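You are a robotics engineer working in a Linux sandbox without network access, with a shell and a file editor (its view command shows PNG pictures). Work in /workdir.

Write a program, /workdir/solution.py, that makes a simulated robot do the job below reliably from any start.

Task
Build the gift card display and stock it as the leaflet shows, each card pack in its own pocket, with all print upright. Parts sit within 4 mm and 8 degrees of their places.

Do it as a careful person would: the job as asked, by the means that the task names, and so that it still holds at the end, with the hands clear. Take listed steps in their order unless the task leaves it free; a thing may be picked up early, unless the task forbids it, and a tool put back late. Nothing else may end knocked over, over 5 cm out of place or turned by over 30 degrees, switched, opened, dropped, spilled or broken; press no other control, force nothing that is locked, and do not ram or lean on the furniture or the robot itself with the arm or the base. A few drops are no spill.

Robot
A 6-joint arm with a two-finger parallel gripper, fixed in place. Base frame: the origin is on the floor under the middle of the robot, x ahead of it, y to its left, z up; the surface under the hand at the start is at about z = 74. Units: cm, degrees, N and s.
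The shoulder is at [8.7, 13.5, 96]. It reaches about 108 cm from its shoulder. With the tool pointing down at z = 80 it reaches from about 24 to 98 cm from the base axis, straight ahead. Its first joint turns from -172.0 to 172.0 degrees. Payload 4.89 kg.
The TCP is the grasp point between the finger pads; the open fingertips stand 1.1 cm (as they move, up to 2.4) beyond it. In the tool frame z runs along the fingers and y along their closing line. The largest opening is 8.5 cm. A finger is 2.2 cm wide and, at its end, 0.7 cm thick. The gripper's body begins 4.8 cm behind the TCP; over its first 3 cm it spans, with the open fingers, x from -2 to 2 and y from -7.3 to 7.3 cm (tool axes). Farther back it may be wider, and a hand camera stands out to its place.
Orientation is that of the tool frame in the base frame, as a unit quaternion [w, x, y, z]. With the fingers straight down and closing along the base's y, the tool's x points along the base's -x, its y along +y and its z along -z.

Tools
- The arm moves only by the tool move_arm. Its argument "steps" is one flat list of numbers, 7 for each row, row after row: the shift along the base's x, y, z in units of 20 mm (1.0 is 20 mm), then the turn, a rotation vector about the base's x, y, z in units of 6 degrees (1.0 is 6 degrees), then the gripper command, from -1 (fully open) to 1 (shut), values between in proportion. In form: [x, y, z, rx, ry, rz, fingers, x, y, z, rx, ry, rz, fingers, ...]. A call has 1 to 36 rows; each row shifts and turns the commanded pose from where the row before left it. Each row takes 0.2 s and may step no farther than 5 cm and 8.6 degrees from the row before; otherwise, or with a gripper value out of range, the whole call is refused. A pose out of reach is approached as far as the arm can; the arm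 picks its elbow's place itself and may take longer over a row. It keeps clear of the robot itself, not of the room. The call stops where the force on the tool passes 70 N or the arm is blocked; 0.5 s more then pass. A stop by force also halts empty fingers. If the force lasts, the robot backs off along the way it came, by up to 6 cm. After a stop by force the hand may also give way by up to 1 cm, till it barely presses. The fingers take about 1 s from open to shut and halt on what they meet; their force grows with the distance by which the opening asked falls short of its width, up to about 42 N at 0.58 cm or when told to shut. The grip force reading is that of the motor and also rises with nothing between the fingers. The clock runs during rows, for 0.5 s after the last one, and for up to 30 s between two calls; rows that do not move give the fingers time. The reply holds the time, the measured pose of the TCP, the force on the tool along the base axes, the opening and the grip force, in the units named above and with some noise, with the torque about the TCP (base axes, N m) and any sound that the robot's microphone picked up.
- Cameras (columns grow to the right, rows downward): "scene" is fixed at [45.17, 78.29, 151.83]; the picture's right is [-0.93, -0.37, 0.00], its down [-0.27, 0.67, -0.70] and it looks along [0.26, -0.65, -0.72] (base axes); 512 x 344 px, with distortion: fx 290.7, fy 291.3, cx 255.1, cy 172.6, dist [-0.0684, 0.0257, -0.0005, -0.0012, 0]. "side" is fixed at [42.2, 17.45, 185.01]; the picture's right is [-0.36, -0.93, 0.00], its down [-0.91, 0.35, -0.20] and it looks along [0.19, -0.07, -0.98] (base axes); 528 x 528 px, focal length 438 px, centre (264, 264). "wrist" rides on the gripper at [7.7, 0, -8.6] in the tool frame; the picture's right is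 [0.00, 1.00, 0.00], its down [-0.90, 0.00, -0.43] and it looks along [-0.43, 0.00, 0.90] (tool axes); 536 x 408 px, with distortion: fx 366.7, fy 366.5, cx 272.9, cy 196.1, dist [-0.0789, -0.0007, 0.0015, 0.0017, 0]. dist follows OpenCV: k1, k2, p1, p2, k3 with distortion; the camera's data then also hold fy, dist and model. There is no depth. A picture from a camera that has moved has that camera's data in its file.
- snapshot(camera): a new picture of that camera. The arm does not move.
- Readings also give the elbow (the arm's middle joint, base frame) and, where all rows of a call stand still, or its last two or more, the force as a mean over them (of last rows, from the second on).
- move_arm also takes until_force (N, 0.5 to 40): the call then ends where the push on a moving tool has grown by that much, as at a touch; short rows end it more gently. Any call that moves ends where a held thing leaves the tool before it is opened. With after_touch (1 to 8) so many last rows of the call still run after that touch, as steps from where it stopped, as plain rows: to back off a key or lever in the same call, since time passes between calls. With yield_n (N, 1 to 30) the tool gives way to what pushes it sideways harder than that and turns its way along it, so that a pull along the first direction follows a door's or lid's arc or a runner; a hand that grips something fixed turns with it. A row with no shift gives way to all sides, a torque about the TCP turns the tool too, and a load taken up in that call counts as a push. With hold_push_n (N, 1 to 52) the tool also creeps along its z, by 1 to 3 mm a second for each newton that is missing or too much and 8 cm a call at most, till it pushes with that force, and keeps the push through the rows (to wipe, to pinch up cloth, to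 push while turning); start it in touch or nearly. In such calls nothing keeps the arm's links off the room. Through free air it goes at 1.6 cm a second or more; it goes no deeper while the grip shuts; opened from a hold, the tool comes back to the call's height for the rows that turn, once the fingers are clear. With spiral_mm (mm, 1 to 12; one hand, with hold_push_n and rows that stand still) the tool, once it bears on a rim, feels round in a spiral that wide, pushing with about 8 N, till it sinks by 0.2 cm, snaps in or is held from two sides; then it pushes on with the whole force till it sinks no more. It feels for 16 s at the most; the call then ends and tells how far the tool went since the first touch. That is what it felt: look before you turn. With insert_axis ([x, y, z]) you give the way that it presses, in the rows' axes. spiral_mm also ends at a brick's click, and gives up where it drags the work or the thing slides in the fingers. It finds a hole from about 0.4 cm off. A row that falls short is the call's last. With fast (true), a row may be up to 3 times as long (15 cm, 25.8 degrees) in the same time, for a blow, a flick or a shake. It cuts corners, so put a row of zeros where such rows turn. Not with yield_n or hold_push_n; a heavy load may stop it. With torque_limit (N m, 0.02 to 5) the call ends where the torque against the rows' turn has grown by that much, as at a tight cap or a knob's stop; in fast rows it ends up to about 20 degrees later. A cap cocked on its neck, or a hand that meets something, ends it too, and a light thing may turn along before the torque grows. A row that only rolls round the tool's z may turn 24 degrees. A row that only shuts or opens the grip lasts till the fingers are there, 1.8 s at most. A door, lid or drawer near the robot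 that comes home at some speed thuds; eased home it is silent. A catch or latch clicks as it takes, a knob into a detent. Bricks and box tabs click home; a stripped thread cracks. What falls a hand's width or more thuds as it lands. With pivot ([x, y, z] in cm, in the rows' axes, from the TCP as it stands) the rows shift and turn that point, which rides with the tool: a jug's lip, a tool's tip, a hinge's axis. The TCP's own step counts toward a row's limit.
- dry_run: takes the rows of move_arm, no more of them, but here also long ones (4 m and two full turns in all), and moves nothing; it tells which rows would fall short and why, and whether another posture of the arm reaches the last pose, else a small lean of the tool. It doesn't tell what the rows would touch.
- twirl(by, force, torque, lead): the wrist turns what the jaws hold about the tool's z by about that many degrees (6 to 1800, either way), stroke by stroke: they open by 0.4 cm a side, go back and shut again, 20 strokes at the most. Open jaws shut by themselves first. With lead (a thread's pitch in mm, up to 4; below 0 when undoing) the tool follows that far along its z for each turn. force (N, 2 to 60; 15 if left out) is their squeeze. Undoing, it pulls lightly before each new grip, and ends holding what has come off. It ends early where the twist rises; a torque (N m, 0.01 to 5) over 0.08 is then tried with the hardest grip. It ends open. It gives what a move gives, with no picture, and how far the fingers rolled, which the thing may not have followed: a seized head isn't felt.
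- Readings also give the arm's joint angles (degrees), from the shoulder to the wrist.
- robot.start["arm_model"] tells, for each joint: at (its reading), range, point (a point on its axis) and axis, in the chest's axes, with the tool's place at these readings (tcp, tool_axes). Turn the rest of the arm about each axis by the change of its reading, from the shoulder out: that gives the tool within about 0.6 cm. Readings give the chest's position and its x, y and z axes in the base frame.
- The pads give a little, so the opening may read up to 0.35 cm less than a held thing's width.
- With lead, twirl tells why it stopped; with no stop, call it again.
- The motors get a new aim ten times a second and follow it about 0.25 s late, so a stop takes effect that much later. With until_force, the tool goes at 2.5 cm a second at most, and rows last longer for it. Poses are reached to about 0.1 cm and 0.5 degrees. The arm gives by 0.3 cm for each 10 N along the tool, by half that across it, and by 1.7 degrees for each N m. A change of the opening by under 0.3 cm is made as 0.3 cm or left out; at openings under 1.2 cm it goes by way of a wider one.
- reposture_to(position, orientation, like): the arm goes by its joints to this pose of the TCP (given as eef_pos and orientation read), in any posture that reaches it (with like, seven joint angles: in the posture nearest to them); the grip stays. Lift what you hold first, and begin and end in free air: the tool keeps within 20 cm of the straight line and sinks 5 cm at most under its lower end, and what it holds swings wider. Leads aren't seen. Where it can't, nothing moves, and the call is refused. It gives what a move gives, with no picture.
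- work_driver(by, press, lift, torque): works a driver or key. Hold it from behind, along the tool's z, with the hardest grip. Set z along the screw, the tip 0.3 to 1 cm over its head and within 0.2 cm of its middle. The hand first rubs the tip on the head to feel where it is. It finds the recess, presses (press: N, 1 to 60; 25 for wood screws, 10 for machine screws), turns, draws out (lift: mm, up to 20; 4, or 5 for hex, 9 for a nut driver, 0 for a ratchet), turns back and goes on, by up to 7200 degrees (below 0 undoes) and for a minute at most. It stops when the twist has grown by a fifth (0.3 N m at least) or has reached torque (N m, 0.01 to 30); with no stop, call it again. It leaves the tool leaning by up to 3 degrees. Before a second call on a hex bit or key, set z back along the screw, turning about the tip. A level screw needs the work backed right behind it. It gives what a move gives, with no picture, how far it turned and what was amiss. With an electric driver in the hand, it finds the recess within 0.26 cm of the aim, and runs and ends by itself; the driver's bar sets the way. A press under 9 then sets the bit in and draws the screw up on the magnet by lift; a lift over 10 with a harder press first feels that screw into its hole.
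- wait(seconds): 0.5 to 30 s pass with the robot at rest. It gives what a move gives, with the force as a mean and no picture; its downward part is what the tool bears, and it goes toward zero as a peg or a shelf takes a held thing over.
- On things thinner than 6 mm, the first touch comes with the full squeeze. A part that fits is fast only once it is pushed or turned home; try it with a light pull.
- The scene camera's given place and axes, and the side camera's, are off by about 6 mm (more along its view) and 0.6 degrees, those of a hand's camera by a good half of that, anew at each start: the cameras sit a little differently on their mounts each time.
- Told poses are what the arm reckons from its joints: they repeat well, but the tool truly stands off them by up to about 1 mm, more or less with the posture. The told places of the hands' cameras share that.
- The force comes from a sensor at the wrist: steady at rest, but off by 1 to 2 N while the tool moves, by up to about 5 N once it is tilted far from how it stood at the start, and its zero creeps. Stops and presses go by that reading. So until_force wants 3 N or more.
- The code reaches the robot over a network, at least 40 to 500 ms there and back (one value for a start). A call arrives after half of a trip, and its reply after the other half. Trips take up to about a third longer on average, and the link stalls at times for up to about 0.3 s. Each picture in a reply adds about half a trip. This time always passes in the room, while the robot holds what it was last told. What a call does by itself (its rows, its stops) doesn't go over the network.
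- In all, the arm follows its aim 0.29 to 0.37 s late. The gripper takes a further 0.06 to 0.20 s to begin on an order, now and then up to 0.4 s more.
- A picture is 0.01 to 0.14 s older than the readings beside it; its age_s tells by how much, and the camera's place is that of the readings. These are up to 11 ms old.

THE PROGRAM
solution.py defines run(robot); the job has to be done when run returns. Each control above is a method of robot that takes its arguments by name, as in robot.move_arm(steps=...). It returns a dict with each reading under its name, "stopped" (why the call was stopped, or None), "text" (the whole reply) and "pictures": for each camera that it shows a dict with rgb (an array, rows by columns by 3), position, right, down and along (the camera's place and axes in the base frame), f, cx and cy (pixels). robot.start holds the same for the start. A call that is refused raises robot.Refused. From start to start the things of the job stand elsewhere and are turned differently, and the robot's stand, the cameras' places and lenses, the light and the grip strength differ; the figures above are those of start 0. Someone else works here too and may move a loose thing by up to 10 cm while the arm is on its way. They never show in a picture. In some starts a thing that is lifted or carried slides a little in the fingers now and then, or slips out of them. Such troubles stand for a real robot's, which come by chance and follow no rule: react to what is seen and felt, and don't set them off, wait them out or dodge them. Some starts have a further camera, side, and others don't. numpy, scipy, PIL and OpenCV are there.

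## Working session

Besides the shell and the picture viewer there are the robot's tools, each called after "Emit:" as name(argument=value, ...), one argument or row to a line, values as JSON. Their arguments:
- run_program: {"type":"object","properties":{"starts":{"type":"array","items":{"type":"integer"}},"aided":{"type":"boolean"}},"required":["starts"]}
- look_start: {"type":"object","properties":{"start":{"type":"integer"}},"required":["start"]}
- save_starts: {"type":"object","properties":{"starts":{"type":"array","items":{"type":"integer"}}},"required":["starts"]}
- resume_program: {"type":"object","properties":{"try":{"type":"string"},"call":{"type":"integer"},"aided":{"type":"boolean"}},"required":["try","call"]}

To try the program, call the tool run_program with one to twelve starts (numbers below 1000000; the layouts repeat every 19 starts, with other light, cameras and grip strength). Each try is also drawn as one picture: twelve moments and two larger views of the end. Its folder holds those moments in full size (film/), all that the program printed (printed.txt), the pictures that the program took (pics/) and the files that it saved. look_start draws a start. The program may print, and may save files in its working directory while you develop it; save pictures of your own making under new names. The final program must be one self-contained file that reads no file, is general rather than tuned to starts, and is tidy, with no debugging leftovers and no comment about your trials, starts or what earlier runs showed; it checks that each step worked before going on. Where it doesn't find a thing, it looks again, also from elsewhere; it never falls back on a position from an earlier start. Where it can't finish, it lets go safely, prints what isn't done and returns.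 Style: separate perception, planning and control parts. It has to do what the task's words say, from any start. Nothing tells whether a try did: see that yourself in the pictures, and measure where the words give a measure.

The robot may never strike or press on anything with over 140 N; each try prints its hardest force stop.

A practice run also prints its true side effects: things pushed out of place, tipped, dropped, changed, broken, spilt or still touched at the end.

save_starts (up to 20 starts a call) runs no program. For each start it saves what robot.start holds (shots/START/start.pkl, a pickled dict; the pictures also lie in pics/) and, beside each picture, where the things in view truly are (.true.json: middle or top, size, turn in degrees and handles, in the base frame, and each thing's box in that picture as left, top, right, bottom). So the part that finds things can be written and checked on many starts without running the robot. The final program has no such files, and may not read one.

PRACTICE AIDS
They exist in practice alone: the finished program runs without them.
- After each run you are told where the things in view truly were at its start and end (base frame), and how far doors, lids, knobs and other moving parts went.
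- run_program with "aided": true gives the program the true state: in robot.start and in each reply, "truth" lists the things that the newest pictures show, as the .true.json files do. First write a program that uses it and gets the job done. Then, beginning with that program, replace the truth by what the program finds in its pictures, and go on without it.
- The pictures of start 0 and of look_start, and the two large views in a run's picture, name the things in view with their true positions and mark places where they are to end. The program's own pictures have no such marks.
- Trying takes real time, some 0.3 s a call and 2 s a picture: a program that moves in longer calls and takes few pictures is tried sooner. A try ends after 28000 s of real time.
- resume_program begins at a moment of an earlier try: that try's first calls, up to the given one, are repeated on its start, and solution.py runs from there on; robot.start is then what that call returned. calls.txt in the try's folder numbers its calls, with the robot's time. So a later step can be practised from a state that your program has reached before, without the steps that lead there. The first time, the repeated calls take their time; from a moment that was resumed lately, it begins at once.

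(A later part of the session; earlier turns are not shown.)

```bash
cd /workdir/dev && cat src/55_scene.py src/60_kinematics.py
```

```text
# ======================================================================================
# Perception: what stands where
# ======================================================================================

PACK_COLOURS = ('red', 'orange', 'green', 'blue', 'purple', 'pink')
RACKS = {SIDE: (SIDE_RACK, 2.5), HEADER: (SIGN_RACK, 2.1), STRIP: (SIGN_RACK, 2.1)}


class Scene:
    """The things on the table; a thing's pose is None while it isn't known."""

    SURE, FIRM = 0.5, 0.6

    def __init__(self):
        self.camera = WristCamera()
        self.base, self.leaflet = Thing('base', BASE, 'blue'), Thing('leaflet', LEAFLET, 'white')
        self.parts = [Thing('header', HEADER, 'blue'), Thing('strip', STRIP, 'coral')]
        self.parts += [Thing('side', SIDE, 'yellow') for _ in range(2)]
        self.parts += [Thing('shelf', SHELF, 'white') for _ in range(3)]
        self.parts += [Thing(f'{colour} pack', PACK, colour) for colour in PACK_COLOURS]
        self.racks = []

    def known(self, *but):
        return [thing for thing in [self.base, self.leaflet, *self.racks, *self.parts]
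                if thing.pose is not None and thing not in but]

    def missing(self):
        return [thing for thing in [self.leaflet, *self.parts] if thing.pose is None]

    def sketch(self, pictures):
        """Places the base and the leaflet by colour alone, as the camera isn't calibrated yet."""
        for thing, pattern in ((self.base, resting_pattern(BASE, 'blue')), (self.leaflet, leaflet_pattern())):
            guesses = Scan(pictures, self.known(thing)).guesses(pattern, 1)
            thing.pose = guesses[0][1] if guesses and guesses[0][0] > 0.55 else None

    def guesses(self, thing, scan):
        """Poses that the thing may have."""
        if thing.shape is LEAFLET:
            return [pose for _, pose in scan.guesses(leaflet_pattern(), 2)]
        raised = RACK_FLOOR if thing.shape in RACKS else 0.0
        scored = scan.guesses(resting_pattern(thing.shape, thing.colour, raised=raised), 4)
        poses = [pose for score, pose in scored if score > max(0.25, 0.75 * scored[0][0])]
        if thing.shape is SIDE:
            poses += [other.pose @ frame((0, way * 2 * RACKS[SIDE][1], 0)) for other in self.known(thing)
                      if other.shape is SIDE for way in (-1, 1)]
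        return poses

    def find(self, thing, pictures, area=TABLE_AREA):
        """Searches the pictures for the thing, and notes its pose if its edges bear it out."""
        others, best = self.known(thing), (self.SURE, None)
        solid = [other for other in others if other not in self.racks]
        for pose in self.guesses(thing, Scan(pictures, others, area)):
            trial = replace(thing, pose=pose)
            lean = 2.0 if thing.shape in RACKS or thing.shape is LEAFLET else 0.1
            fit = fit_edges(pictures, [trial], trial.level, (1.4, 1.4, 0.1, lean, 0.1, 8), others)
            if fit.support > best[0] and clearance(skin_spheres(thing.shape, fit.motion @ pose), solid) > -0.3:
                best = fit.support, fit.motion @ pose
        thing.pose = best[1]
        return thing.pose is not None

    def refit(self, thing, pictures, spread):
        """Improves a known thing's pose; tells whether the pictures show it about there."""
        fit = fit_edges(pictures, [thing], thing.level, spread, self.known(thing))
        seen = fit.support > self.SURE and fit.weakest > 0.4
        if seen:
            thing.pose = fit.motion @ thing.pose
        return seen

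    def face_print(self, part, pictures):
        """Turns the frame of a printed part so that the print is in the upper half of its front."""
        length, thickness, height = part.shape.size
        spots = grid(np.linspace(-0.4, 0.4, 40) * length, [-thickness / 2], np.linspace(0.57, 0.9, 8) * height)
        poses, inks = [part.pose @ flip for flip in flips(part.shape)], []
        for pose in poses:
            points, ink, count = carried(pose, spots), 1.2, 40
            for picture in pictures:
                eye, pixels = picture.pose[:3, 3], picture.project(points)
                if angle_between(eye - pose[:3, 3], -pose[:3, 1]) < 72:
                    pixels = pixels[picture.shows(pixels) & ~hidden(eye, points, self.known(part))]
                    shades = sampled(picture.rgb, pixels).min(1)
                    if len(shades) > 40:
                        ink, count = ink + (shades > 1.25 * np.percentile(shades, 25) + 12).sum(), count + len(shades)
            inks.append(ink / count)
        part.pose = poses[int(np.argmax(inks))]
        return inks

    def note_racks(self):
        """The racks stand under the pairs of parts that they hold."""
        for shape in (SIDE_RACK, SIGN_RACK):
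            pair = [part for part in self.parts if part.shape in RACKS and RACKS[part.shape][0] is shape]
            feet = np.mean([part.pose[:2, 3] for part in pair], axis=0)
            pose = frame((*feet, TABLE_HEIGHT), heading_of(pair[0].pose[:3, 0]) * UP)
            self.racks.append(Thing('rack', shape, 'white', pose))

    def read_plan(self, pictures):
        """The pack colour of each pocket in the leaflet's plan, by (row, side); None if unclear."""
        pockets = list(itertools.product(range(len(NOTCHES)), (-1, 1)))
        votes = np.zeros((len(pockets), len(PACK_COLOURS)))
        for number, (row, side) in enumerate(pockets):
            drawn = grid(side * POCKET_X + np.linspace(-3, 3, 9), [SIDE_Y + NOTCHES[row][0]]) * PLAN_SCALE + PLAN_MIDDLE
            points = carried(self.leaflet.pose, np.insert(drawn, 1, -0.2, axis=1))
            seen = 1.0
            for picture in pictures:
                pixels = picture.project(points)
                pixels = pixels[picture.shows(pixels) & ~hidden(picture.pose[:3, 3], points, self.known())]
                votes[number] += [sampled(likeness(picture, colour), pixels).sum() for colour in PACK_COLOURS]
                seen += len(pixels)
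            votes[number] /= seen
        rows, columns = linear_sum_assignment(-votes)
        if np.sort(votes[rows, columns])[1] < 0.3:
            return None
        return {pockets[row]: PACK_COLOURS[column] for row, column in zip(rows, columns)}

    def hold_in(self, picture, part, fresh=False, pivots=(0,)):
        """Refits a held part, which may have slid down or pivoted between the pads; tells whether it is seen.

        Only a fresh grip is fitted across the pads as well: after that they keep it in their plane.
        """
        pads = picture.tool @ frame((0, 0, fingertip(picture.opening) - 0.8))
        ahead = unit(np.cross(pads[:3, 1], UP))
        pads[:3, 0], pads[:3, 2] = ahead, np.cross(ahead, pads[:3, 1])
        across, best = (0.15, 0.6, 0.6) if fresh else (0.02, 0.08, 0.08), (self.FIRM, None)
        for slide, pivot in itertools.product(np.arange(0, 2.2, 0.3), pivots):
            trial = replace(part, pose=pads @ frame((0, 0, -slide), (0, pivot, 0)) @ inverse(pads) @ part.pose)
            moved = bool(slide or pivot or len(pivots) > 1)
            spread = (0.08 if fresh or moved else 0.02, across[0], 0.3 if moved else 0.06,
                      across[1], 2.0 if len(pivots) > 1 else 0.2, across[2])
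            fit = fit_edges([picture], [trial], pads, spread, self.known(part))
            merit = fit.support - 0.04 * bool(slide or pivot)
            if merit > best[0]:
                best = merit, fit.motion @ trial.pose
        if best[1] is not None:
            part.pose = best[1]
        return best[1] is not None

    def register(self, picture, display, reach=0.4):
        """Shifts the display as a whole to where this picture shows it; tells whether it does."""
        fit = fit_edges([picture], display, self.base.level, (reach, reach, 0.1, 0.1, 0.1, 2 * reach), self.known(*display))
        if fit.support > self.SURE:
            for thing in display:
                thing.pose = fit.motion @ thing.pose
        return fit.support > self.SURE


# ======================================================================================
# Planning: reach, clearance and routes
# ======================================================================================

class Kinematics:
    """The arm's joints for a tool pose, in the elbow-up posture that it starts in."""

    LEAST_BEND = 13.0

    def __init__(self, start):
        model = start['arm_model']
        joints = [i for i, axis in enumerate(model['axis']) if np.linalg.norm(axis) > 0.5]
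        points = np.array(model['point'], float)[joints] + start['chest position']
        across = np.array(model['axis'][joints[1]], float)
        tcp, along = np.array(model['tcp']) + start['chest position'], np.array(model['tool_axes'][2])
        self.hand = (tcp - points[4]) @ along
        wrist = tcp - self.hand * along
        self.origin = np.array([points[0, 0], points[0, 1], points[1, 2]])
        self.aside = (wrist - self.origin) @ across
        self.upper, self.fore, self.link = (np.linalg.norm(np.cross(end - start, across)) for start, end in
                                            ((points[1], points[2]), (points[2], points[3]), (points[3], wrist)))
        self.limits = np.array(model['range'], float)[joints] + (5, -5)
        self.limits[2, 0] = self.LEAST_BEND

    def posture(self, tool):
        """Joint angles and spheres that fill the links, or None where the pose is out of reach."""
        along = tool[:3, 2]
        wrist = tool[:3, 3] - self.hand * along - self.origin
        radius = np.hypot(wrist[0], wrist[1])
        if radius < self.aside + 8:
            return None
        heading = np.arctan2(wrist[1], wrist[0]) - np.arcsin(self.aside / radius)
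        ahead = np.array([np.cos(heading), np.sin(heading), 0])
        across = np.array([-ahead[1], ahead[0], 0])
        forward, rise = along @ ahead, along[2]
        link = unit(forward * UP - rise * ahead)
        fore_end = wrist - self.link * link - self.aside * across
        cosine = (fore_end @ fore_end - self.upper ** 2 - self.fore ** 2) / (2 * self.upper * self.fore)
        if abs(cosine) > 1 or abs(along @ across) > 0.96:
            return None
        bend = np.arccos(cosine)
        lean = np.arctan2(fore_end @ ahead, fore_end[2]) - np.arctan2(self.fore * np.sin(bend),
                                                                      self.upper + self.fore * cosine)
        angles = np.degrees([heading, lean, bend, lean + bend + np.pi / 2 - np.arctan2(link @ ahead, link[2]),
                             np.arccos(along @ across), np.arctan2(tool[:3, 1] @ link, -tool[:3, 0] @ link)])
        if (angles < self.limits[:, 0]).any() or (angles > self.limits[:, 1]).any():
            return None
        elbow = self.upper * (np.sin(lean) * ahead + np.cos(lean) * UP)
        side = self.aside * across
        centres = np.vstack([np.linspace(elbow / 2, elbow, 5) + side, np.linspace(elbow, fore_end, 9),
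                             np.linspace(fore_end + side / 2, fore_end + side, 2), [wrist - 5 * link, wrist]])
        return angles, np.hstack([centres + self.origin, np.full((len(centres), 1), 6.2)])

    def reaches(self, *tools):
        return all(self.posture(tool) is not None for tool in tools)

    def attitude(self, tool):
        """The tool's tilt from straight down, and its spin counted as the wrist would wind it."""
        axis = np.cross(-UP, tool[:3, 2])
        tilt = unit(axis) * angle_between(-UP, tool[:3, 2])
        level = frame(turn=-tilt) @ tool @ POINTING_DOWN
        spin = np.degrees(np.arctan2(level[1, 0], level[0, 0]))
        posture = self.posture(tool)
        unwound = posture[0][0] - posture[0][5] if posture else np.degrees(np.arctan2(tool[1, 3], tool[0, 3]))
        return np.append(tilt, unwound + wrapped(spin - unwound))

    def between(self, start, end, shares):
        """Poses along the straight way from one pose to another."""
        first, last = self.attitude(start), self.attitude(end)
        poses = []
        for share in shares:
            attitude = first + share * (last - first)
            place = start[:3, 3] + share * (end[:3, 3] - start[:3, 3])
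            poses.append(frame(place, attitude[:3]) @ frame(turn=attitude[3] * UP) @ POINTING_DOWN)
        return poses

    def span(self, start, end, shift, turn):
        """How many steps of this shift and turn lie between two poses."""
        change = self.attitude(end) - self.attitude(start)
        return max(np.linalg.norm(end[:3, 3] - start[:3, 3]) / shift,
                   (np.linalg.norm(change[:3]) + abs(change[3])) / turn)


def placed(pose, spheres):
    return np.hstack([carried(pose, spheres[:, :3]), spheres[:, 3:]])


def skin_spheres(shape, pose):
    return np.hstack([carried(pose, shape.skin), np.zeros((len(shape.skin), 1))])


def clearance(spheres, things, enough=6.0):
    """The least distance from the spheres to the things, capped at what is enough."""
    least = enough
    for thing in things:
        shape = thing.shape
        local = carried(inverse(thing.pose), spheres[:, :3])
        rough = np.linalg.norm(np.maximum(np.abs(local - shape.middle) - shape.size / 2, 0), axis=1)
        near = rough - spheres[:, 3] < least
        if near.any():
            least = min(least, (shape.gaps(local[near]) - spheres[near, 3]).min())
    return least


def lowest(spheres):
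    return (spheres[:, 2] - spheres[:, 3]).min()


class Router:
    """Finds ways for the hand, and what it holds, that keep clear of the known things."""

    HEADROOM = 7.0

    def __init__(self, kinematics):
        self.kinematics = kinematics

    def room(self, tools, body, things, headroom=0.0):
        """The least clearance of arm and body over these poses; far below zero if out of reach."""
        postures = [self.kinematics.posture(tool) for tool in tools]
        if any(posture is None for posture in postures):
            return -99.0
        if len(tools) > 1 and np.abs(np.diff([angles for angles, _ in postures], axis=0)).max() > 60:
            return -99.0
        spheres = np.vstack([placed(tool, body) for tool in tools] + [links for _, links in postures])
        return min(clearance(spheres, things), lowest(spheres) - TABLE_HEIGHT - headroom)

    def room_along(self, start, end, body, things, headroom=0.0):
        count = int(self.kinematics.span(start, end, 1.5, 7.0)) + 2
        return self.room(self.kinematics.between(start, end, np.linspace(0, 1, count)), body, things, headroom)

    def raised(self, tool, body, level, pull):
        """The pose that has the body's lowest point at the level, drawn toward the robot if need be."""
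        high = shifted(tool, UP * max(0.0, level - lowest(placed(tool, body))))
        inward = unit((self.kinematics.origin - tool[:3, 3]) * (1, 1, 0))
        for distance in np.arange(pull, pull + 30, 1.5):
            if self.kinematics.reaches(shifted(high, distance * inward)):
                return shifted(high, distance * inward)
        return None

    def route(self, start, goal, body, things):
        """Waypoints up from the start, across and down to the goal, or None."""
        if not self.kinematics.reaches(goal):
            return None
        needs = [min(1.0, self.room([tool], body, things) - 0.1) for tool in (start, goal)]
        if self.kinematics.span(start, goal, 6, 25) < 1 and self.room_along(start, goal, body, things) > min(needs):
            return [goal]
        for margin in (2.5, 1.2):
            for pull in (0, 8, 16):
                for level in TABLE_HEIGHT + self.HEADROOM + np.array([0.1, 3, 6, 9, 12, 15, 19, 24]):
                    first, last = (self.raised(tool, body, level, pull) for tool in (start, goal))
                    if first is None or last is None:
                        continue
                    legs = [(first, last, margin, self.HEADROOM - margin - 1), (last, goal, needs[1], 0),
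                            (start, first, needs[0], 0)]
                    if all(self.room_along(a, b, body, things, headroom) > need for a, b, need, headroom in legs):
                        return [first, last, goal]
        return None


def viewpoint(target, distance, heading, slant):
    """The tool pose whose camera sees the target along the heading, at a slant from straight down."""
    tool = frame(turn=heading * UP) @ frame(turn=(0, 25.5 - slant, 0)) @ POINTING_DOWN
    camera = tool @ CAMERA_MOUNT
    return shifted(tool, np.asarray(target) - distance * camera[:3, 2] - camera[:3, 3])
```

```bash
cd /workdir/dev && cat src/70_planner.py src/80_control.py src/90_job.py; cat f_log.py lib.py
```

```text
# ======================================================================================
# Planning: seats, grasps and transfers
# ======================================================================================

@dataclass(eq=False)
class Seat:
    """A place in the display: its pose in the base's frame, and the seats whose parts carry it."""
    name: str
    shape: Shape
    local: np.ndarray
    supports: list = field(default_factory=list)
    colour: str = None
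    part: Thing = None

    def takes(self, part):
        return part.shape is self.shape and self.colour in (None, part.colour)

    @property
    def turns(self):
        """The ways round in which a part may sit here."""
        return [np.eye(4), HALF_TURN] if self.shape in (SHELF, PACK) else [np.eye(4)]

    def pose(self, base):
        """Where the seat is, going by how its supports truly stand."""
        nominal, drifts = base.pose @ self.local, []
        for support in self.supports:
            back = inverse(base.pose @ support.local)
            touch = np.clip(carried(back, nominal[:3, 3]), support.shape.low, support.shape.high)
            drifts.append(carried(support.part.pose, touch) - carried(inverse(back), touch))
        return shifted(nominal, np.mean(drifts, axis=0) * (1, 1, 0)) if drifts else nominal


def assembly_order(plan):
    """The seats in the leaflet's order."""
    names = {-1: 'left', 1: 'right'}
    sides = [Seat(f'{names[way]} side', SIDE, frame((way * SIDE_X, SIDE_Y, SLOT_FLOOR), 90 * UP)) for way in names]
    shelves = [Seat(f'shelf {row + 1}', SHELF, frame((0, SIDE_Y + x, SLOT_FLOOR + floor - SHELF_LIP)), sides)
               for row, (x, floor) in enumerate(NOTCHES)]
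    packs = [Seat(f'{plan[row, way]} pack', PACK, shelves[row].local @ frame((way * POCKET_X, 0, POCKET_FLOOR)),
                  [shelves[row]], plan[row, way]) for row in (2, 1, 0) for way in names]
    header = Seat('header', HEADER, frame((0, SIDE_Y + FORK_X, SLOT_FLOOR + FORK_FLOOR - HEADER_TAB)), sides)
    return [*sides, *shelves, *packs, header, Seat('strip', STRIP, frame((0, STRIP_Y, SLOT_FLOOR)))]


@dataclass(eq=False)
class Grasp:
    """The frame of the fingertips in a part's own frame, and the width that they close on."""
    tips: np.ndarray
    width: float
    cost: float

    def tool(self, pose, roll=0.0):
        """The tool's pose on a part at this pose; a roll leans it out of the plane of the pads."""
        return pose @ self.tips @ frame((0, 0, -0.5), (roll, 0, 0)) @ frame((0, 0, 0.5 - fingertip(self.width)))


@lru_cache(maxsize=None)
def face_grasps(shape):
    """Grasps on the two broad faces. The camera is on the side of the near end; pitch leans the hand that way."""
    half, top = shape.size[0] / 2, shape.size[2]
    if shape is SIDE:
        spots = [(way, x, z, pitch, cost + (way > 0) * 0.5) for way in (-1, 1) for pitch in (0, 15, 30, 45, 60, -15, -30)
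                 for x, z, cost in ((1.65, 7.9, 0), (6.4, 11.9, 1.5), (-3.15, 5.2, 2))]
    elif shape is SHELF:
        spots = [(way, x, 1.2, pitch, abs(x) / 4) for way in (-1, 1) for x in (0, -3, 3, -6, 6)
                 for pitch in (0, 15, 30, -15, -30)]
    elif shape is PACK:
        spots = [(way, way * x, top - depth, pitch, depth + abs(x) / 2) for way in (-1, 1) for depth in (1.6,)
                 for x in (0, 2.6, -2.6) for pitch in (0, 15, 30, 45, 60, -15, -30, -45)]
    else:
        depth = 3.0 if shape is HEADER else 1.0
        ends = ((6.5, 0), (6, 15), (5, 30), (4, 45), (3.5, 60), (3.2, 72), (7, -15), (7, -30))
        spots = [(way, way * (half - end), top - depth - max(pitch, 0) / 80, pitch, 0) for way in (-1, 1) for end, pitch in ends]
    return [Grasp(frame((x, 0, z), (0, way * pitch, 0)) @ frame(turn=(way > 0) * 180 * UP) @ POINTING_DOWN,
                  shape.size[1], cost + abs(pitch) / 15) for way, x, z, pitch, cost in spots]


@dataclass
class Pick:
    """How to take a part: the fingers come in with this opening, from this far back along the tool."""
    grasp: Grasp
    roll: float
    opening: float
    back: float
    lift: float

    def poses(self, part):
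        grip = self.grasp.tool(part.pose, self.roll)
        return grip @ frame((0, 0, -self.back)), grip, shifted(grip, self.lift * UP)


@dataclass
class Drop:
    """How to set a part down: from the hover height to the release height, both over its place."""
    turn: np.ndarray
    hover: float
    release: float
    opening: float
    back: float


class Planner:
    """Chooses grasps that are in reach and keep clear of things, where a part is taken and where it goes."""

    ROOM = 0.22

    def __init__(self, router):
        self.router = router

    def way_out(self, tool, opening, part, others):
        """How far the open hand backs off to be clear of the part, and its least room on that way."""
        hand = hand_spheres(round(opening, 1))
        back = next(back for back in np.arange(1.0, 20, 0.5)
                    if clearance(placed(tool @ frame((0, 0, -back)), hand_spheres(0.0)), [part]) > 0.8)
        tools = [tool @ frame((0, 0, -step)) for step in np.linspace(0, back, 5)]
        if clearance(np.vstack([placed(step, hand) for step in tools]), [part]) < 0.1:
            return back, -1.0
        return back, self.router.room(tools, hand, others)

    def pick(self, part, grasp, roll, others):
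        """The pick with the most room for the fingers, or None."""
        grip, options = grasp.tool(part.pose, roll), []
        lift = 2.4 if part.pose[2, 3] > TABLE_HEIGHT + 0.25 else 1.0
        if not self.router.kinematics.reaches(grip, shifted(grip, lift * UP)):
            return None
        for slack in (2.0, 1.4, 0.9):
            opening = min(FULL_OPENING, grasp.width + slack + abs(roll) / 25)
            back, room = self.way_out(grip, opening, part, others)
            options.append((min(room, slack / 2), Pick(grasp, roll, opening, back, lift)))
        room, pick = max(options, key=lambda option: option[0])
        return pick if room > self.ROOM else None

    @staticmethod
    def hover_height(shape, pose, others):
        """The height over its place from which a part comes between the things round it."""
        return next((height + 0.1 for height in np.arange(7, 0.9, -0.1)
                     if clearance(skin_spheres(shape, shifted(pose, height * UP)), others) < 0.45), 1.0)

    def drop(self, part, hold, width, pose, turn, others):
        """The deepest release of a part, held at this pose in the tool, that the hand has room for; or None."""
        tool, opening = pose @ turn @ inverse(hold), max(1.3, width + 0.7)
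        if not self.router.kinematics.reaches(tool):
            return None
        hover = self.hover_height(part.shape, pose, others)
        if not self.router.kinematics.reaches(shifted(tool, (hover + 3) * UP)):
            return None
        for release in np.arange(0, 1.55, 0.1):
            there = replace(part, pose=shifted(pose @ turn, release * UP))
            back, room = self.way_out(shifted(tool, release * UP), opening, there, others)
            if room > self.ROOM:
                return Drop(turn, hover, release, opening, back)
        return None

    def transfer(self, part, pose, turns, others):
        """The best way to take the part and put it at the pose, as (pick, drop); None if there is none."""
        rolls = (0, 2, -2, 4, -4, 6, -6) if part.pose[2, 3] > TABLE_HEIGHT + 0.25 else (0, 6, -6, 11, -11, 16, -16, 22, -22)
        choices = [(grasp.cost + abs(roll) * 2 / rolls[1] + self.winding(grasp.tool(part.pose)), grasp, roll)
                   for grasp in face_grasps(part.shape) for roll in rolls]
        best = (np.inf, None)
        for cost, grasp, roll in sorted(choices, key=lambda choice: choice[0]):
            if cost >= best[0]:
                break
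            pick = self.pick(part, grasp, roll, others)
            for turn in turns if pick else ():
                drop = self.drop(part, inverse(grasp.tool(np.eye(4))), grasp.width, pose, turn, others)
                extra = drop and drop.release + self.winding(grasp.tool(pose @ turn))
                if drop and cost + extra < best[0]:
                    best = cost + extra, (pick, drop)
        return best[1]

    def winding(self, tool):
        """A small cost for a wrist that is wound far round."""
        return abs(self.router.kinematics.attitude(tool)[3]) / 400


# ======================================================================================
# Control: the arm
# ======================================================================================

class Trouble(Exception):
    """A step didn't go as planned."""


class Arm:
    """Moves the tool through poses, works the fingers and takes pictures."""

    MOST_ROWS = 36

    def __init__(self, robot, kinematics, camera):
        self.robot, self.kinematics, self.camera = robot, kinematics, camera
        self.reading, self.asked = robot.start, FULL_OPENING

    @property
    def tool(self):
        w, x, y, z = self.reading['orientation']
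        return frame(self.reading['eef_pos'], Rotation.from_quat([x, y, z, w]).as_rotvec(degrees=True))

    @property
    def opening(self):
        return float(self.reading['width'])

    def run(self, poses, **options):
        """Goes through the poses, a row for each; returns why it stopped, if it did."""
        fingers = float(np.clip(1 - 2 * self.asked / FULL_OPENING, -1, 1))
        for first in range(0, len(poses), self.MOST_ROWS):
            aim, rows = self.tool, []
            for pose in poses[first:first + self.MOST_ROWS]:
                shift, turn = pose[:3, 3] - aim[:3, 3], turn_of(pose @ inverse(aim))
                excess = max(1.0, np.linalg.norm(shift) / 4.9, np.linalg.norm(turn) / 8.5)
                rows += [*(shift / excess / 2), *(turn / excess / 6), fingers]
                aim = frame(aim[:3, 3] + shift / excess, turn_of(frame(turn=turn / excess) @ aim))
            try:
                self.reading = self.robot.move_arm(steps=[float(value) for value in rows], **options)
            except self.robot.Refused as refusal:
                return f'refused: {refusal}'
            miss = offset(aim, self.tool)
            if self.reading['stopped'] or np.linalg.norm(miss[:3]) > 1.0 or np.linalg.norm(miss[3:]) > 3:
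                return self.reading['stopped'] or 'fell short'
        return None

    def eased(self, start, end, shift, turn):
        """Poses from start to end that speed up and slow down gently."""
        span = self.kinematics.span(start, end, shift, turn)
        if span < 0.005:
            return []
        count = int(np.ceil(span + 2)) if span > 0.5 else 2
        speeds = np.minimum(np.minimum(np.arange(count), np.arange(count)[::-1]) + 1, 3.0)
        return self.kinematics.between(start, end, np.cumsum(speeds) / speeds.sum())

    def follow(self, waypoints, shift=4.0, turn=8.0):
        """Goes straight from waypoint to waypoint; returns why it stopped, if it did."""
        poses, start = [], self.tool
        for waypoint in waypoints:
            leg = self.eased(start, waypoint, shift, turn)
            if poses and len(poses) + len(leg) >= self.MOST_ROWS:
                stopped, poses = self.run(poses), []
                if stopped:
                    return stopped
            poses, start = poses + leg, waypoint
        return self.run(poses + [start])

    def slide(self, shift, step=1.0):
        """Shifts the tool without turning it; returns why it stopped, if it did."""
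        return self.follow([shifted(self.tool, shift)], step)

    def feel(self, shift, force, step=0.3):
        """Shifts the tool slowly, or till it touches; returns why it stopped, if it did."""
        count = int(np.linalg.norm(shift) / step) + 1
        return self.run([shifted(self.tool, shift * (i + 1) / count) for i in range(count)], until_force=force)

    def align(self, hold, goal):
        """Brings a frame that rides with the tool to the goal: first its turn, then its place."""
        for attempt in range(5):
            now = self.tool @ hold
            miss = goal[:3, 3] - now[:3, 3]
            if attempt < 3 and np.abs(turn_of(goal @ inverse(now))).max() > 0.33:
                stopped = self.follow([goal @ inverse(hold)], 0.5, 2.0)
            elif np.linalg.norm(miss[:2]) > 0.05 or abs(miss[2]) > 0.15:
                stopped = self.slide(miss, 0.5)
            else:
                break
            if stopped:
                return stopped
        return None

    def grip(self, opening):
        self.asked = opening
        return self.run([self.tool] * 2)

    def picture(self):
        picture = Picture(self.robot.snapshot(camera='wrist')['pictures']['wrist'], self.camera, self.opening)
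        self.camera.note_mount(inverse(self.tool) @ picture.told)
        return picture


# ======================================================================================
# Control: the job
# ======================================================================================

SURVEY = [((44, -2), 60, -5, 10), ((48, 38), 60, 45, 12), ((78, 38), 54, 65, 22), ((86, 14), 56, 0, 32),
          ((86, -14), 56, -15, 32), ((64, 20), 52, -70, 22), ((76, -40), 54, -70, 22), ((46, -42), 60, -55, 12),
          ((62, -28), 52, 70, 22)]
BASE_VIEWS = [(36, 100, 15), (36, 0, 15), (36, -100, 15), (34, 0, 50)]


class Job:
    def __init__(self, robot):
        self.scene, kinematics = Scene(), Kinematics(robot.start)
        self.arm, self.router = Arm(robot, kinematics, self.scene.camera), Router(kinematics)
        self.planner = Planner(self.router)
        self.seats, self.held, self.hold = [], None, None

    @property
    def display(self):
        return [self.scene.base] + [seat.part for seat in self.seats if seat.part]

    def body(self):
        hand = hand_spheres(round(self.arm.opening, 1))
        return np.vstack([hand, skin_spheres(self.held.shape, self.hold)]) if self.held else hand

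    def travel(self, goal):
        """Takes the hand to the goal round all known things; False if there is no way."""
        waypoints = self.router.route(self.arm.tool, goal, self.body(), self.scene.known(self.held))
        if waypoints is None:
            return False
        stopped = self.arm.follow(waypoints, *((3.0, 7.0) if self.held else (4.0, 8.0)))
        if stopped:
            raise Trouble(f'stopped on the way: {stopped}')
        return True

    def picture(self):
        picture = self.arm.picture()
        if self.held:
            self.held.pose = picture.tool @ self.hold
        return picture

    def look(self, target, views, count=1):
        """Pictures of the target from the first views (distance, heading, slant) that the hand can get to."""
        pictures = []
        for view in views:
            tool = viewpoint(target, *view)
            if self.router.room([tool], self.body(), self.scene.known(self.held)) > 1.5 and self.travel(tool):
                pictures.append(self.picture())
                if len(pictures) == count:
                    break
        return pictures

    def survey(self):
        return [picture for spot, *view in SURVEY for picture in self.look((*spot, TABLE_HEIGHT + 2), [view])]

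    def take_stock(self):
        scene, pictures = self.scene, self.survey()
        scene.sketch(pictures)
        pictures += self.look(scene.base.middle + 1.3 * UP, BASE_VIEWS, len(BASE_VIEWS))
        if not calibrate(scene.camera, pictures, scene.base):
            raise Trouble('the base is not found')
        for thing in [scene.leaflet, *scene.parts]:
            scene.find(thing, pictures)
        scene.note_racks()
        for part in scene.parts[:2]:
            if part.pose[0, 1] < 0:
                part.pose = part.pose @ HALF_TURN
        self.seats = assembly_order(scene.read_plan(pictures))

    def search(self, part, near):
        bearing = heading_of(near - self.router.kinematics.origin)
        views = [(distance, bearing + turn, slant) for distance, slant in ((42, 20), (46, 35)) for turn in (0, 70, -70)]
        area = [(middle - 22, middle + 22) for middle in near[:2]]
        part.pose = None
        if not self.scene.find(part, self.look((*near[:2], TABLE_HEIGHT + 2), views, 3), area):
            if not self.scene.find(part, self.survey()):
                raise Trouble(f'the {part.name} is not found')

    def take(self, part, seat):
        scene, arm = self.scene, self.arm
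        plan = self.planner.transfer(part, seat.pose(scene.base), seat.turns, scene.known(part))
        if plan is None:
            raise Trouble(f'no grasp on the {part.name}')
        pick, drop = plan
        entry = pick.poses(part)[0]
        for back, rise in itertools.product((4, 7, 10, 14), (0, 3, 6)):
            stand = shifted(entry @ frame((0, 0, -back)), rise * UP)
            stand = self.router.raised(stand, self.body(), 0, 0)
            if stand is not None and self.router.room([stand], self.body(), scene.known()) > 1.5 and self.travel(stand):
                break
        else:
            raise Trouble(f'no way to the {part.name}')
        lean = 2.0 if part.shape in RACKS else 0.1
        if not scene.refit(part, [self.picture()], (0.8, 0.8, 0.1, lean, 0.1, 3)):
            self.search(part, part.middle)
            raise Trouble(f'the {part.name} has moved')
        entry, grip, lifted = pick.poses(part)
        arm.grip(pick.opening)
        if not self.travel(entry):
            raise Trouble(f'no way to the {part.name}')
        if arm.feel(grip[:3, 3] - arm.tool[:3, 3], 8, 0.5):
            arm.follow([entry], 1.0)
            raise Trouble(f'the fingers met something at the {part.name}')
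        arm.grip(0.0)
        if not -0.4 < arm.opening - pick.grasp.width < 0.3:
            arm.grip(pick.opening)
            arm.follow([entry], 1.0)
            raise Trouble(f'the {part.name} is not in the grip')
        self.held, self.hold = part, inverse(pick.grasp.tool(np.eye(4))) if pick.roll else inverse(arm.tool) @ part.pose
        stopped = arm.slide(pick.lift * UP, 0.6)
        if stopped:
            raise Trouble(f'the {part.name} did not come up: {stopped}')
        return drop

    def measure(self, seat):
        """Sees how the part lies in the hand and where the display stands from here."""
        picture = self.picture()
        if not self.scene.hold_in(picture, self.held):
            raise Trouble(f'the {self.held.name} is not seen in the hand')
        self.hold = inverse(picture.tool) @ self.held.pose
        self.scene.register(picture, self.display)
        for support in seat.supports:
            if support.shape is SHELF:
                self.scene.refit(support.part, [picture], (0.25, 0.15, 0.05, 0.1, 0.1, 0.5))

    def put(self, seat, drop):
        arm, part = self.arm, self.held

        def over_seat(height, nudge=(0, 0)):
            return seat.pose(self.scene.base) @ frame((*nudge, height)) @ drop.turn

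        def height():
            return (arm.tool @ self.hold)[2, 3] - over_seat(0)[2, 3]

        if not self.travel(over_seat(drop.hover + 0.8) @ inverse(self.hold)):
            raise Trouble(f'no way to the seat of the {seat.name}')
        for nudge in ((0, 0), (0, 0), (0, 0.15), (0, -0.15), (0.15, 0), (-0.15, 0)):
            self.measure(seat)
            arm.follow([over_seat(drop.hover, nudge) @ inverse(self.hold)], 0.5, 2.0)
            self.measure(seat)
            arm.align(self.hold, over_seat(drop.hover, nudge))
            arm.feel((drop.release - 0.15 * (drop.release == 0) - height()) * UP, 15)
            self.measure(seat)
            if height() < drop.release + 0.35:
                break
            arm.slide((drop.hover + 0.8 - height()) * UP, 0.6)
        else:
            raise Trouble(f'the {seat.name} did not go in')
        arm.grip(drop.opening)
        self.held, seat.part, part.pose = None, part, seat.pose(self.scene.base)
        arm.slide(-drop.back * arm.tool[:3, 2])
        clear = self.router.raised(arm.tool, hand_spheres(FULL_OPENING), max(t.middle[2] + t.shape.size[2] / 2 for t in self.display) + 1, 0)
        arm.follow([clear], 2.0)
        arm.grip(FULL_OPENING)

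    def check(self, seat):
        scene = self.scene
        target = carried(scene.base.pose, (seat.local[0, 3] / 2, seat.local[1, 3] / 2, seat.local[2, 3] / 2 + 5))
        ahead = heading_of(scene.base.pose[:3, 1])
        pictures = self.look(target, [(distance, ahead, slant) for distance in (34, 40) for slant in (45, 35, 25)])
        scene.register(pictures[0], [thing for thing in self.display if thing is not seat.part])
        seat.part.pose = seat.pose(scene.base)
        scene.refit(seat.part, pictures, (0.4, 0.4, 0.6, 2, 2, 1))

    def work(self):
        self.take_stock()
        origin = self.router.kinematics.origin
        for seat in self.seats:
            for _ in range(3):
                parts = [part for part in self.scene.parts if seat.takes(part) and part not in self.display]
                part = min(parts, key=lambda part: np.linalg.norm(part.middle - origin))
                try:
                    drop = self.take(part, seat)
                    break
                except Trouble as trouble:
                    print(trouble)
                    if self.held:
                        raise
                    self.arm.grip(FULL_OPENING)
            else:
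                raise Trouble(seat.name)
            self.put(seat, drop)
            self.check(seat)


def run(robot):
    try:
        Job(robot).work()
    except Trouble as trouble:
        print(f'Not done: {trouble}')
import pickle,time,traceback
_L=[]; _T0=time.time(); _CALLS=[]; _LOGF=open('log.txt','w')
np.set_printoptions(precision=2,suppress=True,linewidth=200)
def _log(*a): print(*a,file=_LOGF,flush=True)
class _Rec:
    def __init__(s,r): s.r=r; s.start=r.start; s.Refused=r.Refused; s.n=0; s.truth=None; s.np=0
    def __getattr__(s,name):
        def call(**k):
            out=getattr(s.r,name)(**k); s.n+=1; _CALLS.append((name,k,out))
            if out.get('truth'): s.truth=out['truth']
            if name=='snapshot': s.np+=1; _log(f'  #{s.n} snap {s.np-1}')
            else: _log(f"  #{s.n} {name} {len(k.get('steps',[]))//7}r {k.get('until_force','')} t={out['time']} p={out['eef_pos']} F={out['ft_force']} T={out['ft_torque']} w={out['width']} g={out['gripper_force']}",out['stopped'] or '',*[l for l in out['text'].split('\n') if 'sound' in l or 'heard' in l])
            return out
        return call
def _wrap(cls,name,after):
    f=getattr(cls,name)
    def g(self,*a,**k):
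        t=time.time()
        try: r=f(self,*a,**k)
        except Trouble as e: _log(f'{name} TROUBLE {e}'); raise
        m=after(self,r,*a,**k)
        if m: _log(f'{name}: {m} ({time.time()-t:.1f}s)')
        return r
    setattr(cls,name,g)
_fe=fit_edges; _FITS=[]
def fit_edges(pictures,things,anchor,spread,others=()):
    f=_fe(pictures,things,anchor,spread,others)
    if _REC.n>26 and len(pictures)<4:
        _log(f'    fit {things[0].name}x{len(things)} {offset(anchor,f.motion@anchor)} sup {f.support:.2f} of {f.expected:.0f}')
        _FITS.append((_REC.n,[(t.name,t.pose.copy()) for t in things],[(t.name,t.pose.copy()) for t in others],f.motion,pictures[0].camera.error,anchor,spread,[p.opening for p in pictures]))
    return f
_wrap(Planner,'transfer',lambda s,r,part,*a:f'{part.name} '+(f'tips {offset(POINTING_DOWN,r[0].grasp.tips)} roll {r[0].roll} open {r[0].opening:.1f} back {r[0].back} | hover {r[1].hover:.1f} rel {r[1].release:.1f} back {r[1].back}' if r else 'NONE'))
_wrap(Router,'route',lambda s,r,*a:'NONE' if r is None else None)
_wrap(Job,'take',lambda s,r,*a:f'hold {offset(POINTING_DOWN,s.hold)}')
_wrap(Job,'put',lambda s,r,*a:'ok')
_wrap(Job,'measure',lambda s,r,seat:f'part-seat {offset(seat.pose(s.scene.base),s.held.pose if s.held.pose[:3,0]@seat.pose(s.scene.base)[:3,0]>0 else s.held.pose@HALF_TURN)}')
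_wrap(Job,'check',lambda s,r,seat:f'== {seat.name} {offset(s.scene.base.pose@seat.local,seat.part.pose)}')
_run=run
def run(robot):
    global _REC
    _REC=_Rec(robot)
    try: _run(_REC)
    except Exception: _log(traceback.format_exc()); print(traceback.format_exc()[-300:])
    finally:
        pickle.dump((robot.start,_CALLS,_FITS),open('rec.pkl','wb'))
import glob,sys,types,pickle,numpy as np,cv2
src=''.join(open(f).read() for f in sorted(glob.glob('/workdir/dev/src/*.py')))
open('/workdir/dev/sol.py','w').write(src)
from sol import *
import sol
np.set_printoptions(precision=3,suppress=True,linewidth=170)
def from_truth(t):
    return frame((t['centre'][0],t['centre'][1],t['foot_top_z'][0]),(0,0,t['yaw']))
def draw(pic,things,others=(),sc=2,flip=True):
    im=np.clip(pic.rgb[...,::-1]*(0.6+0.4*pic.free()[...,None])+60*(1-pic.free()[...,None]),0,255).astype(np.uint8)
    im=cv2.resize(im,None,fx=sc,fy=sc,interpolation=cv2.INTER_CUBIC)
    for th in things:
        s=EdgeSight(pic,th,[o for o in others if o is not th],4,th.pose)
        if not len(s.pixels): continue
        m,c=s.nearest_edges(1.5)
        for p,mm,cc,w in zip(s.pixels,m,c,s.weights):
            col=(0,255,0) if abs(mm)<1 and cc>2.5 else (0,0,255)
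            if w<0.1: col=(255,128,0)
            cv2.circle(im,tuple(int(round(v)) for v in ((p+0.5)*sc-0.5)*8),10,col,-1,cv2.LINE_AA,3)
    return np.ascontiguousarray(im[::-1,::-1]) if flip else im
def tile(ims,n=2,path='/workdir/view/a.png'):
    ims=list(ims)
    while len(ims)%n: ims.append(ims[0]*0)
    cv2.imwrite(path,np.vstack([np.hstack(ims[i:i+n]) for i in range(0,len(ims),n)]))
SH={'stepped side':SIDE,'card shelf':SHELF,'orange strip':STRIP,'header sign':HEADER,'display base':BASE,'side rack':SIDE_RACK,'sign rack':SIGN_RACK,'leaflet':LEAFLET}
def truth_things(truths):
    th={}
    for tr in truths:
        for t in tr or []: th[(t['name'],tuple(t['centre']))]=t
    out=[]
    for t in th.values():
        sh=SH.get(t['name'],PACK); pose=from_truth(t)
        if sh is LEAFLET: pose=frame((*t['centre'][:2],74),(0,0,t['yaw']))@frame((0,-9.55,0))@LEAFLET_REST
        out.append(Thing(t['name'],sh,'',pose))
    return out
def surveys():
    for f in sorted(glob.glob('/workdir/runs/*/survey.pkl')):
        S=pickle.load(open(f,'rb')); cam=WristCamera()
        yield int(f.split('start')[1].split('/')[0]),cam,[Picture(s[1],cam,s[5]) for s in S],truth_things([s[2] for s in S])
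CO={'stepped side':'yellow','card shelf':'white','orange strip':'coral','header sign':'blue','display base':'blue','leaflet':'white'}
def err(pose,T,name,shape):
    best=None
    for t in T:
        if t.name!=name: continue
        o=offset(t.pose,pose)
        if shape is not SIDE and abs(o[5])>90: o=offset(t.pose,pose@frame(turn=(0,0,180)))
        if best is None or np.linalg.norm(o[:3])<np.linalg.norm(best[:3]): best=o
    return best
```

```bash
cd /workdir/dev && cat t14.py ed.py build.py t9.py; ls /workdir/runs | tr '\n' ' '; df -h /workdir | tail -1; time OMP_NUM_THREADS=1 timeout 560 python t14.py
```

```text
from lib import *
for s,cam,pics,T in surveys():
    if s>27: break
    sc=Scene(); sc.camera=cam; sc.sketch(pics[:9]); calibrate(cam,pics,sc.base)
    for t in [sc.leaflet,*sc.parts]: sc.find(t,pics)
    o=[]
    for t in sc.parts:
        if t.pose is None: o.append(t.name+' NONE'); continue
        if t.shape in(HEADER,STRIP,PACK):
            i=sc.face_print(t,pics); o.append(f"{t.name[:2]}{'' if t.pose[2,2]>0 and (t.shape is PACK or t.pose[0,1]>0) else '!!'} "+','.join(str(int(100*v)) for v in i))
    print(s,' '.join(o),flush=True)
def sub(p,*pairs):
    p='/workdir/dev/'+p; s=open(p).read()
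    for a,b in pairs:
        assert s.count(a)==1,(p,a,s.count(a))
        s=s.replace(a,b)
    open(p,'w').write(s)
import glob,sys
src=''.join(open(f).read() for f in sorted(glob.glob('/workdir/dev/src/*.py')))
src=src.rstrip('\n')+'\n'
for f in sys.argv[1:]: src+='\n\n'+open(f'/workdir/dev/{f}').read()
open('/workdir/solution.py','w').write(src)
print(len(src.splitlines()),'lines')
from lib import *
import sys
def rec(s): return pickle.load(open(f'/workdir/runs/{s}/rec.pkl','rb'))
NM={'side':'stepped side','shelf':'card shelf','strip':'orange strip','header':'header sign'}
def shape_of(n): return {'side':SIDE,'shelf':SHELF,'strip':STRIP,'header':HEADER,'base':BASE}.get(n,PACK)
def tool(r):
    w,x,y,z=r['orientation']; return frame(r['eef_pos'],Rotation.from_quat([x,y,z,w]).as_rotvec(degrees=True))
if __name__=='__main__':
  st,calls,fits=rec(sys.argv[1]); want=sys.argv[2]
  for n,things,others,motion,cerr,anchor,spread,op in fits:
    name,pose=things[0]
    if len(things)>1 or want not in name: continue
    est=motion@pose; c=carried(est,shape_of(name).middle)
    tn=NM.get(name,name.replace(' pack',' card pack'))
    tr=[t for t in calls[n-1][2].get('truth') or [] if t['name']==tn]
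    if not tr: continue
    t=min(tr,key=lambda t:np.linalg.norm(t['centre']-c))
    T=tool([o for nm,k,o in calls[:n] if nm=='move_arm'][-1])
    print(n,name,'w',op[0],'true-est',np.round((t['centre']-c)@est[:3,:3],2),'tilt t/e',t['tilt'],round(angle_between(est[:3,2],UP),1),'true in tool',np.round(carried(inverse(T),t['centre']),1))
002_start0 003_start0 004_start0 005_start20 005_start21 005_start22 005_start23 006_start24 006_start25 006_start26 006_start27 006_start28 006_start29 006_start30 006_start31 006_start32 006_start33 006_start34 006_start35 007_start20 007_start21 008_start20 008_start24 008_start26 008_start29 009_start40 009_start41 009_start42 009_start43 009_start44 009_start45 009_start46 009_start47 009_start48 009_start49 009_start50 009_start51 /dev/vda        252G  2.7G   79G   4% /
20 he 51,3,17,3 st!! 36,3,58,3 re 3,50,3,11 or 3,37,3,15 gr 27,3,6,3 bl 3,37,3,14 pu 27,31,5,5 pi 3,13,3,2
21 he 53,3,20,3 st!! 32,3,57,3 re 45,3,14,3 or 3,33,3,17 gr 42,3,8,7 bl 3,16,3,15 pu 31,30,8,8 pi 20,3,3,3
22 he 3,54,3,21 st!! 30,3,53,3 re 54,3,16,3 or 30,3,12,3 gr 28,23,17,6 bl 30,3,14,3 pu 45,3,8,3 pi 3,8,3,4
23 he 47,3,23,3 st!! 40,3,57,3 re 30,3,8,3 or 3,34,3,10 gr 27,3,12,3 bl 39,3,11,3 pu 38,17,6,10 pi 31,3,4,3
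24 he 3,46,3,13 st!! 3,35,3,52 re 28,33,7,1 or 3,33,3,11 gr 23,3,5,3 bl 3,32,3,10 pu 38,3,6,3 pi 3,31,3,4
25 he 46,3,15,3 st 39,3,33,3 re 3,31,3,7 or 27,3,8,3 gr 33,3,8,3 bl 3,39,3,11 pu 32,14,6,4 pi 25,3,3,3
26 he 51,3,19,3 st!! 3,28,3,55 re 40,3,9,3 or 3,36,3,12 gr 3,40,3,9 bl 3,34,3,11 pu 3,38,3,6 pi 3,13,3,2
27 he 3,47,3,17 st!! 38,3,54,3 re 16,3,15,3 or 32,3,9,3 gr 3,3,3,3 bl 3,44,3,9 pu 36,33,10,6 pi 3,28,3,3
real	3m18.679s
user	3m17.564s
sys	0m0.960s
```

```bash
cd /workdir/dev && cat v4.py; ls /workdir/view | head -30
```

```text
from t9 import *
def face(pic,th,side=-1,res=25):
    L,H=th.shape.size[0],th.shape.size[2]
    xs=np.arange(-L/2-0.4,L/2+0.4,1/res); zs=np.arange(H+0.4,-0.4,-1/res)
    P=np.stack(np.broadcast_arrays(-side*xs[None,:],side*th.shape.size[1]/2,zs[:,None]),-1)
    return sampled(pic.rgb,pic.project(carried(th.pose,P)))[...,::-1].astype(np.uint8)
st,calls,fits=rec('009_start43')
ims=[]
for n,things,others,motion,cerr,anchor,spread,op in fits:
    name,pose=things[0]
    if len(things)==1 and spread[2]==0.6 and name not in('side','shelf'):
        cam=WristCamera(); cam.error=cerr; cam.calibrated=True
        pic=Picture(calls[n-1][2]['pictures']['wrist'],cam,8.5)
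        ims.append(face(pic,Thing(name,shape_of(name),'',motion@pose)))
        last=pic
W=1100; out=np.zeros((620,W,3),np.uint8); x=y=0; h=0
for im in ims:
    if x+im.shape[1]>W: x=0; y+=h; h=0
    out[y:y+im.shape[0],x:x+im.shape[1]]=im; x+=im.shape[1]; h=max(h,im.shape[0])
cv2.imwrite('/workdir/view/a.png',out[:y+h])
a.png
b.png
m_scene0.png
m_scene1.png
m_side0.png
m_side1.png
m_wrist0.png
m_wrist1.png
```

```bash
cd /workdir/dev && OMP_NUM_THREADS=1 python v4.py
```

```text
(no output)
```

View /workdir/view/a.png

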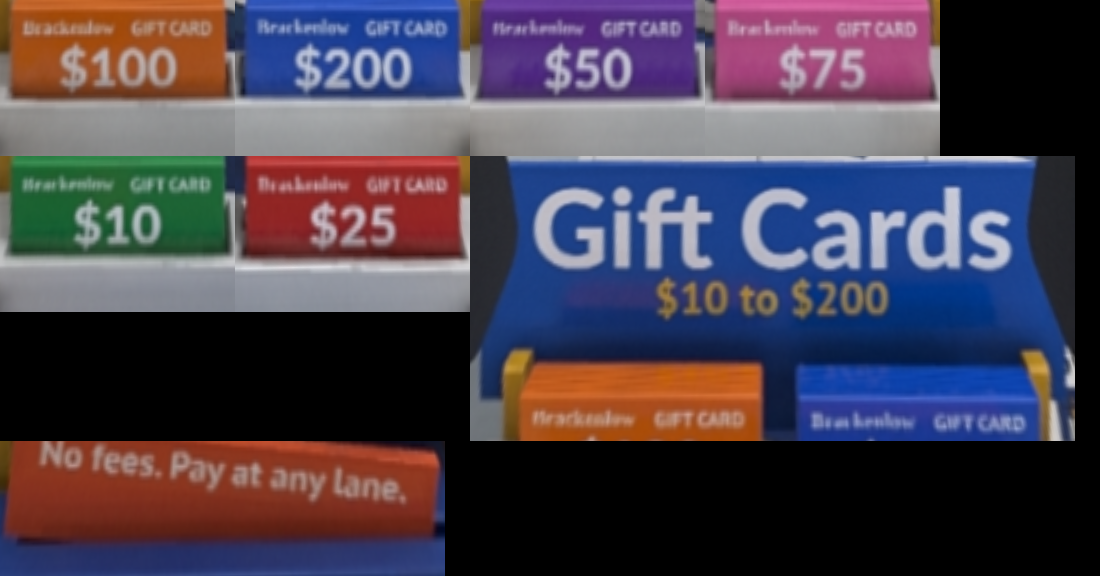

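```bash
cd /workdir/runs && grep -B3 "^take" 009_start43/log.txt | grep -E "^take|move_arm" | sed -E 's/p=\[[^]]*\] //; s/T=\[[^]]*\] //' | awk 'NR%4==0 || NR%4==3' | cut -c1-130; echo; grep -h "r 15 " 009_start43/log.txt | sed -E 's/p=\[[^]]*\] //' | cut -c1-150; grep -h "left the" 009_start4[58]/log.txt | cut -c1-250
```

```text
  #33 move_arm 8r  t=93.2 F=[0.4, -0.1, -1.5] w=0.81 g=23.5 
take: hold [ -1.65  -0.08 -10.4   -0.06  -0.35   0.46] (23.7s)
  #53 move_arm 8r  t=134.4 F=[0.0, -0.2, -1.4] w=0.81 g=24.0 
take: hold [ -1.67  -0.01 -10.4    0.11   0.     0.21] (167.8s)
  #72 move_arm 5r  t=177.1 F=[0.2, 0.0, -1.4] w=2.6 g=24.1 
take: hold [   0.02    0.04   -3.58    0.05    0.39 -179.99] (13.6s)
  #94 move_arm 5r  t=230.4 F=[-0.1, 0.0, -1.6] w=2.6 g=24.0 
take: hold [  -0.02   -0.01   -3.6    -0.21    0.24 -179.94] (13.4s)
  #117 move_arm 5r  t=283.5 F=[-0.5, 0.4, -1.1] w=2.6 g=23.9 
take: hold [   0.05   -0.04   -3.59   -0.09    0.35 -179.82] (14.5s)
  #140 move_arm 5r  t=338.7 F=[0.0, 0.2, -2.1] w=1.6 g=23.9 
take: hold [-0.09  0.11 -6.27  0.02  0.1  -0.09] (14.4s)
  #160 move_arm 5r  t=385.1 F=[-0.3, 0.4, -1.6] w=1.6 g=23.9 
take: hold [ 0.01 -0.03 -6.24 -0.02 -0.14 -0.14] (12.4s)
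  #180 move_arm 5r  t=431.0 F=[-0.2, 0.0, -1.8] w=1.6 g=24.1 
take: hold [ -0.01  -0.03  -6.34   0.     0.02 179.88] (13.2s)
  #201 move_arm 5r  t=479.7 F=[-0.1, 0.2, -1.8] w=1.6 g=24.1 
take: hold [ -0.04  -0.01  -6.25   0.31   0.19 179.92] (13.4s)
  #220 move_arm 5r  t=522.7 F=[-0.2, -0.1, -1.7] w=1.6 g=23.6 
take: hold [  -0.      0.03   -6.3     0.17    0.23 -179.79] (11.4s)
  #240 move_arm 5r  t=567.3 F=[-0.3, 0.8, -2.2] w=1.6 g=24.1 
take: hold [-0.06  0.09 -6.28  0.43  0.18  0.09] (12.4s)
  #260 move_arm 8r  t=614.9 F=[-0.2, -0.3, -1.9] w=0.4 g=20.1 
take: hold [  5.19  -0.04 -10.11   0.28  -0.15 179.64] (14.3s)
  #284 move_arm 8r  t=668.9 F=[-0.4, -0.2, -0.9] w=0.4 g=20.4 
take: hold [  2.04   0.07  -6.09   0.02  -0.4  179.98] (13.4s)

  #39 move_arm 9r 15 t=106.1 F=[-1.2, 0.1, 4.9] T=[-0.01, -0.16, 0.01] w=0.81 g=24.0 
  #58 move_arm 9r 15 t=149.0 F=[-1.0, 0.5, 4.1] T=[0.05, -0.04, 0.05] w=0.81 g=23.9 
  #80 move_arm 20r 15 t=198.8 F=[-0.8, 0.6, 3.6] T=[-0.18, 0.07, 0.06] w=2.6 g=23.7 
  #103 move_arm 20r 15 t=252.3 F=[-0.8, 0.5, 4.7] T=[-0.22, 0.07, 0.07] w=2.6 g=23.6 
  #126 move_arm 22r 15 t=307.8 F=[-1.3, 0.5, 7.2] T=[-0.12, 0.09, -0.02] w=2.6 g=24.1 
  #146 move_arm 10r 15 t=355.5 F=[-0.7, 0.1, 4.2] T=[0.19, 0.16, 0.05] w=1.6 g=23.9 
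  #166 move_arm 10r 15 t=402.0 F=[-0.1, 0.3, 2.7] T=[-0.16, 0.11, 0.0] w=1.6 g=23.7 
  #187 move_arm 7r 15 t=449.4 F=[0.0, -0.2, -1.1] T=[0.03, 0.01, 0.03] w=1.6 g=23.4 
  #206 move_arm 7r 15 t=493.1 F=[0.0, -0.1, -0.9] T=[0.02, 0.01, 0.01] w=1.6 g=23.5 
  #226 move_arm 7r 15 t=537.4 F=[-0.2, 0.1, -1.5] T=[-0.03, 0.0, 0.01] w=1.6 g=23.9 
  #246 move_arm 8r 15 t=583.4 F=[-0.1, 0.0, -1.2] T=[-0.02, -0.02, 0.02] w=1.6 g=23.6 
  #270 move_arm 14r 15 t=637.0 F=[2.3, 0.6, 3.6] T=[-0.15, -0.09, -0.05] w=0.4 g=19.8 
  #290 move_arm 4r 15 t=684.5 F=[0.2, -1.0, 2.9] T=[0.23, 0.02, 0.04] w=0.4 g=20.2 
  #94 move_arm 8r  t=218.4 p=[55.74, 23.69, 91.75] F=[0.2, 0.0, -0.4] T=[-0.01, 0.04, 0.01] w=0.0 g=14.9 stopped in row 6: the held thing left the tool; the commanded pose is now the measured one
put TROUBLE stopped on the way: stopped in row 6: the held thing left the tool; the commanded pose is now the measured one
  #93 move_arm 24r  t=195.6 p=[62.91, 25.61, 93.63] F=[-0.3, -0.4, -0.9] T=[0.05, 0.0, -0.02] w=0.0 g=21.6 stopped in row 8: the held thing left the tool; the commanded pose is now the measured one heard: thud
put TROUBLE stopped on the way: stopped in row 8: the held thing left the tool; the commanded pose is now the measured one
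```

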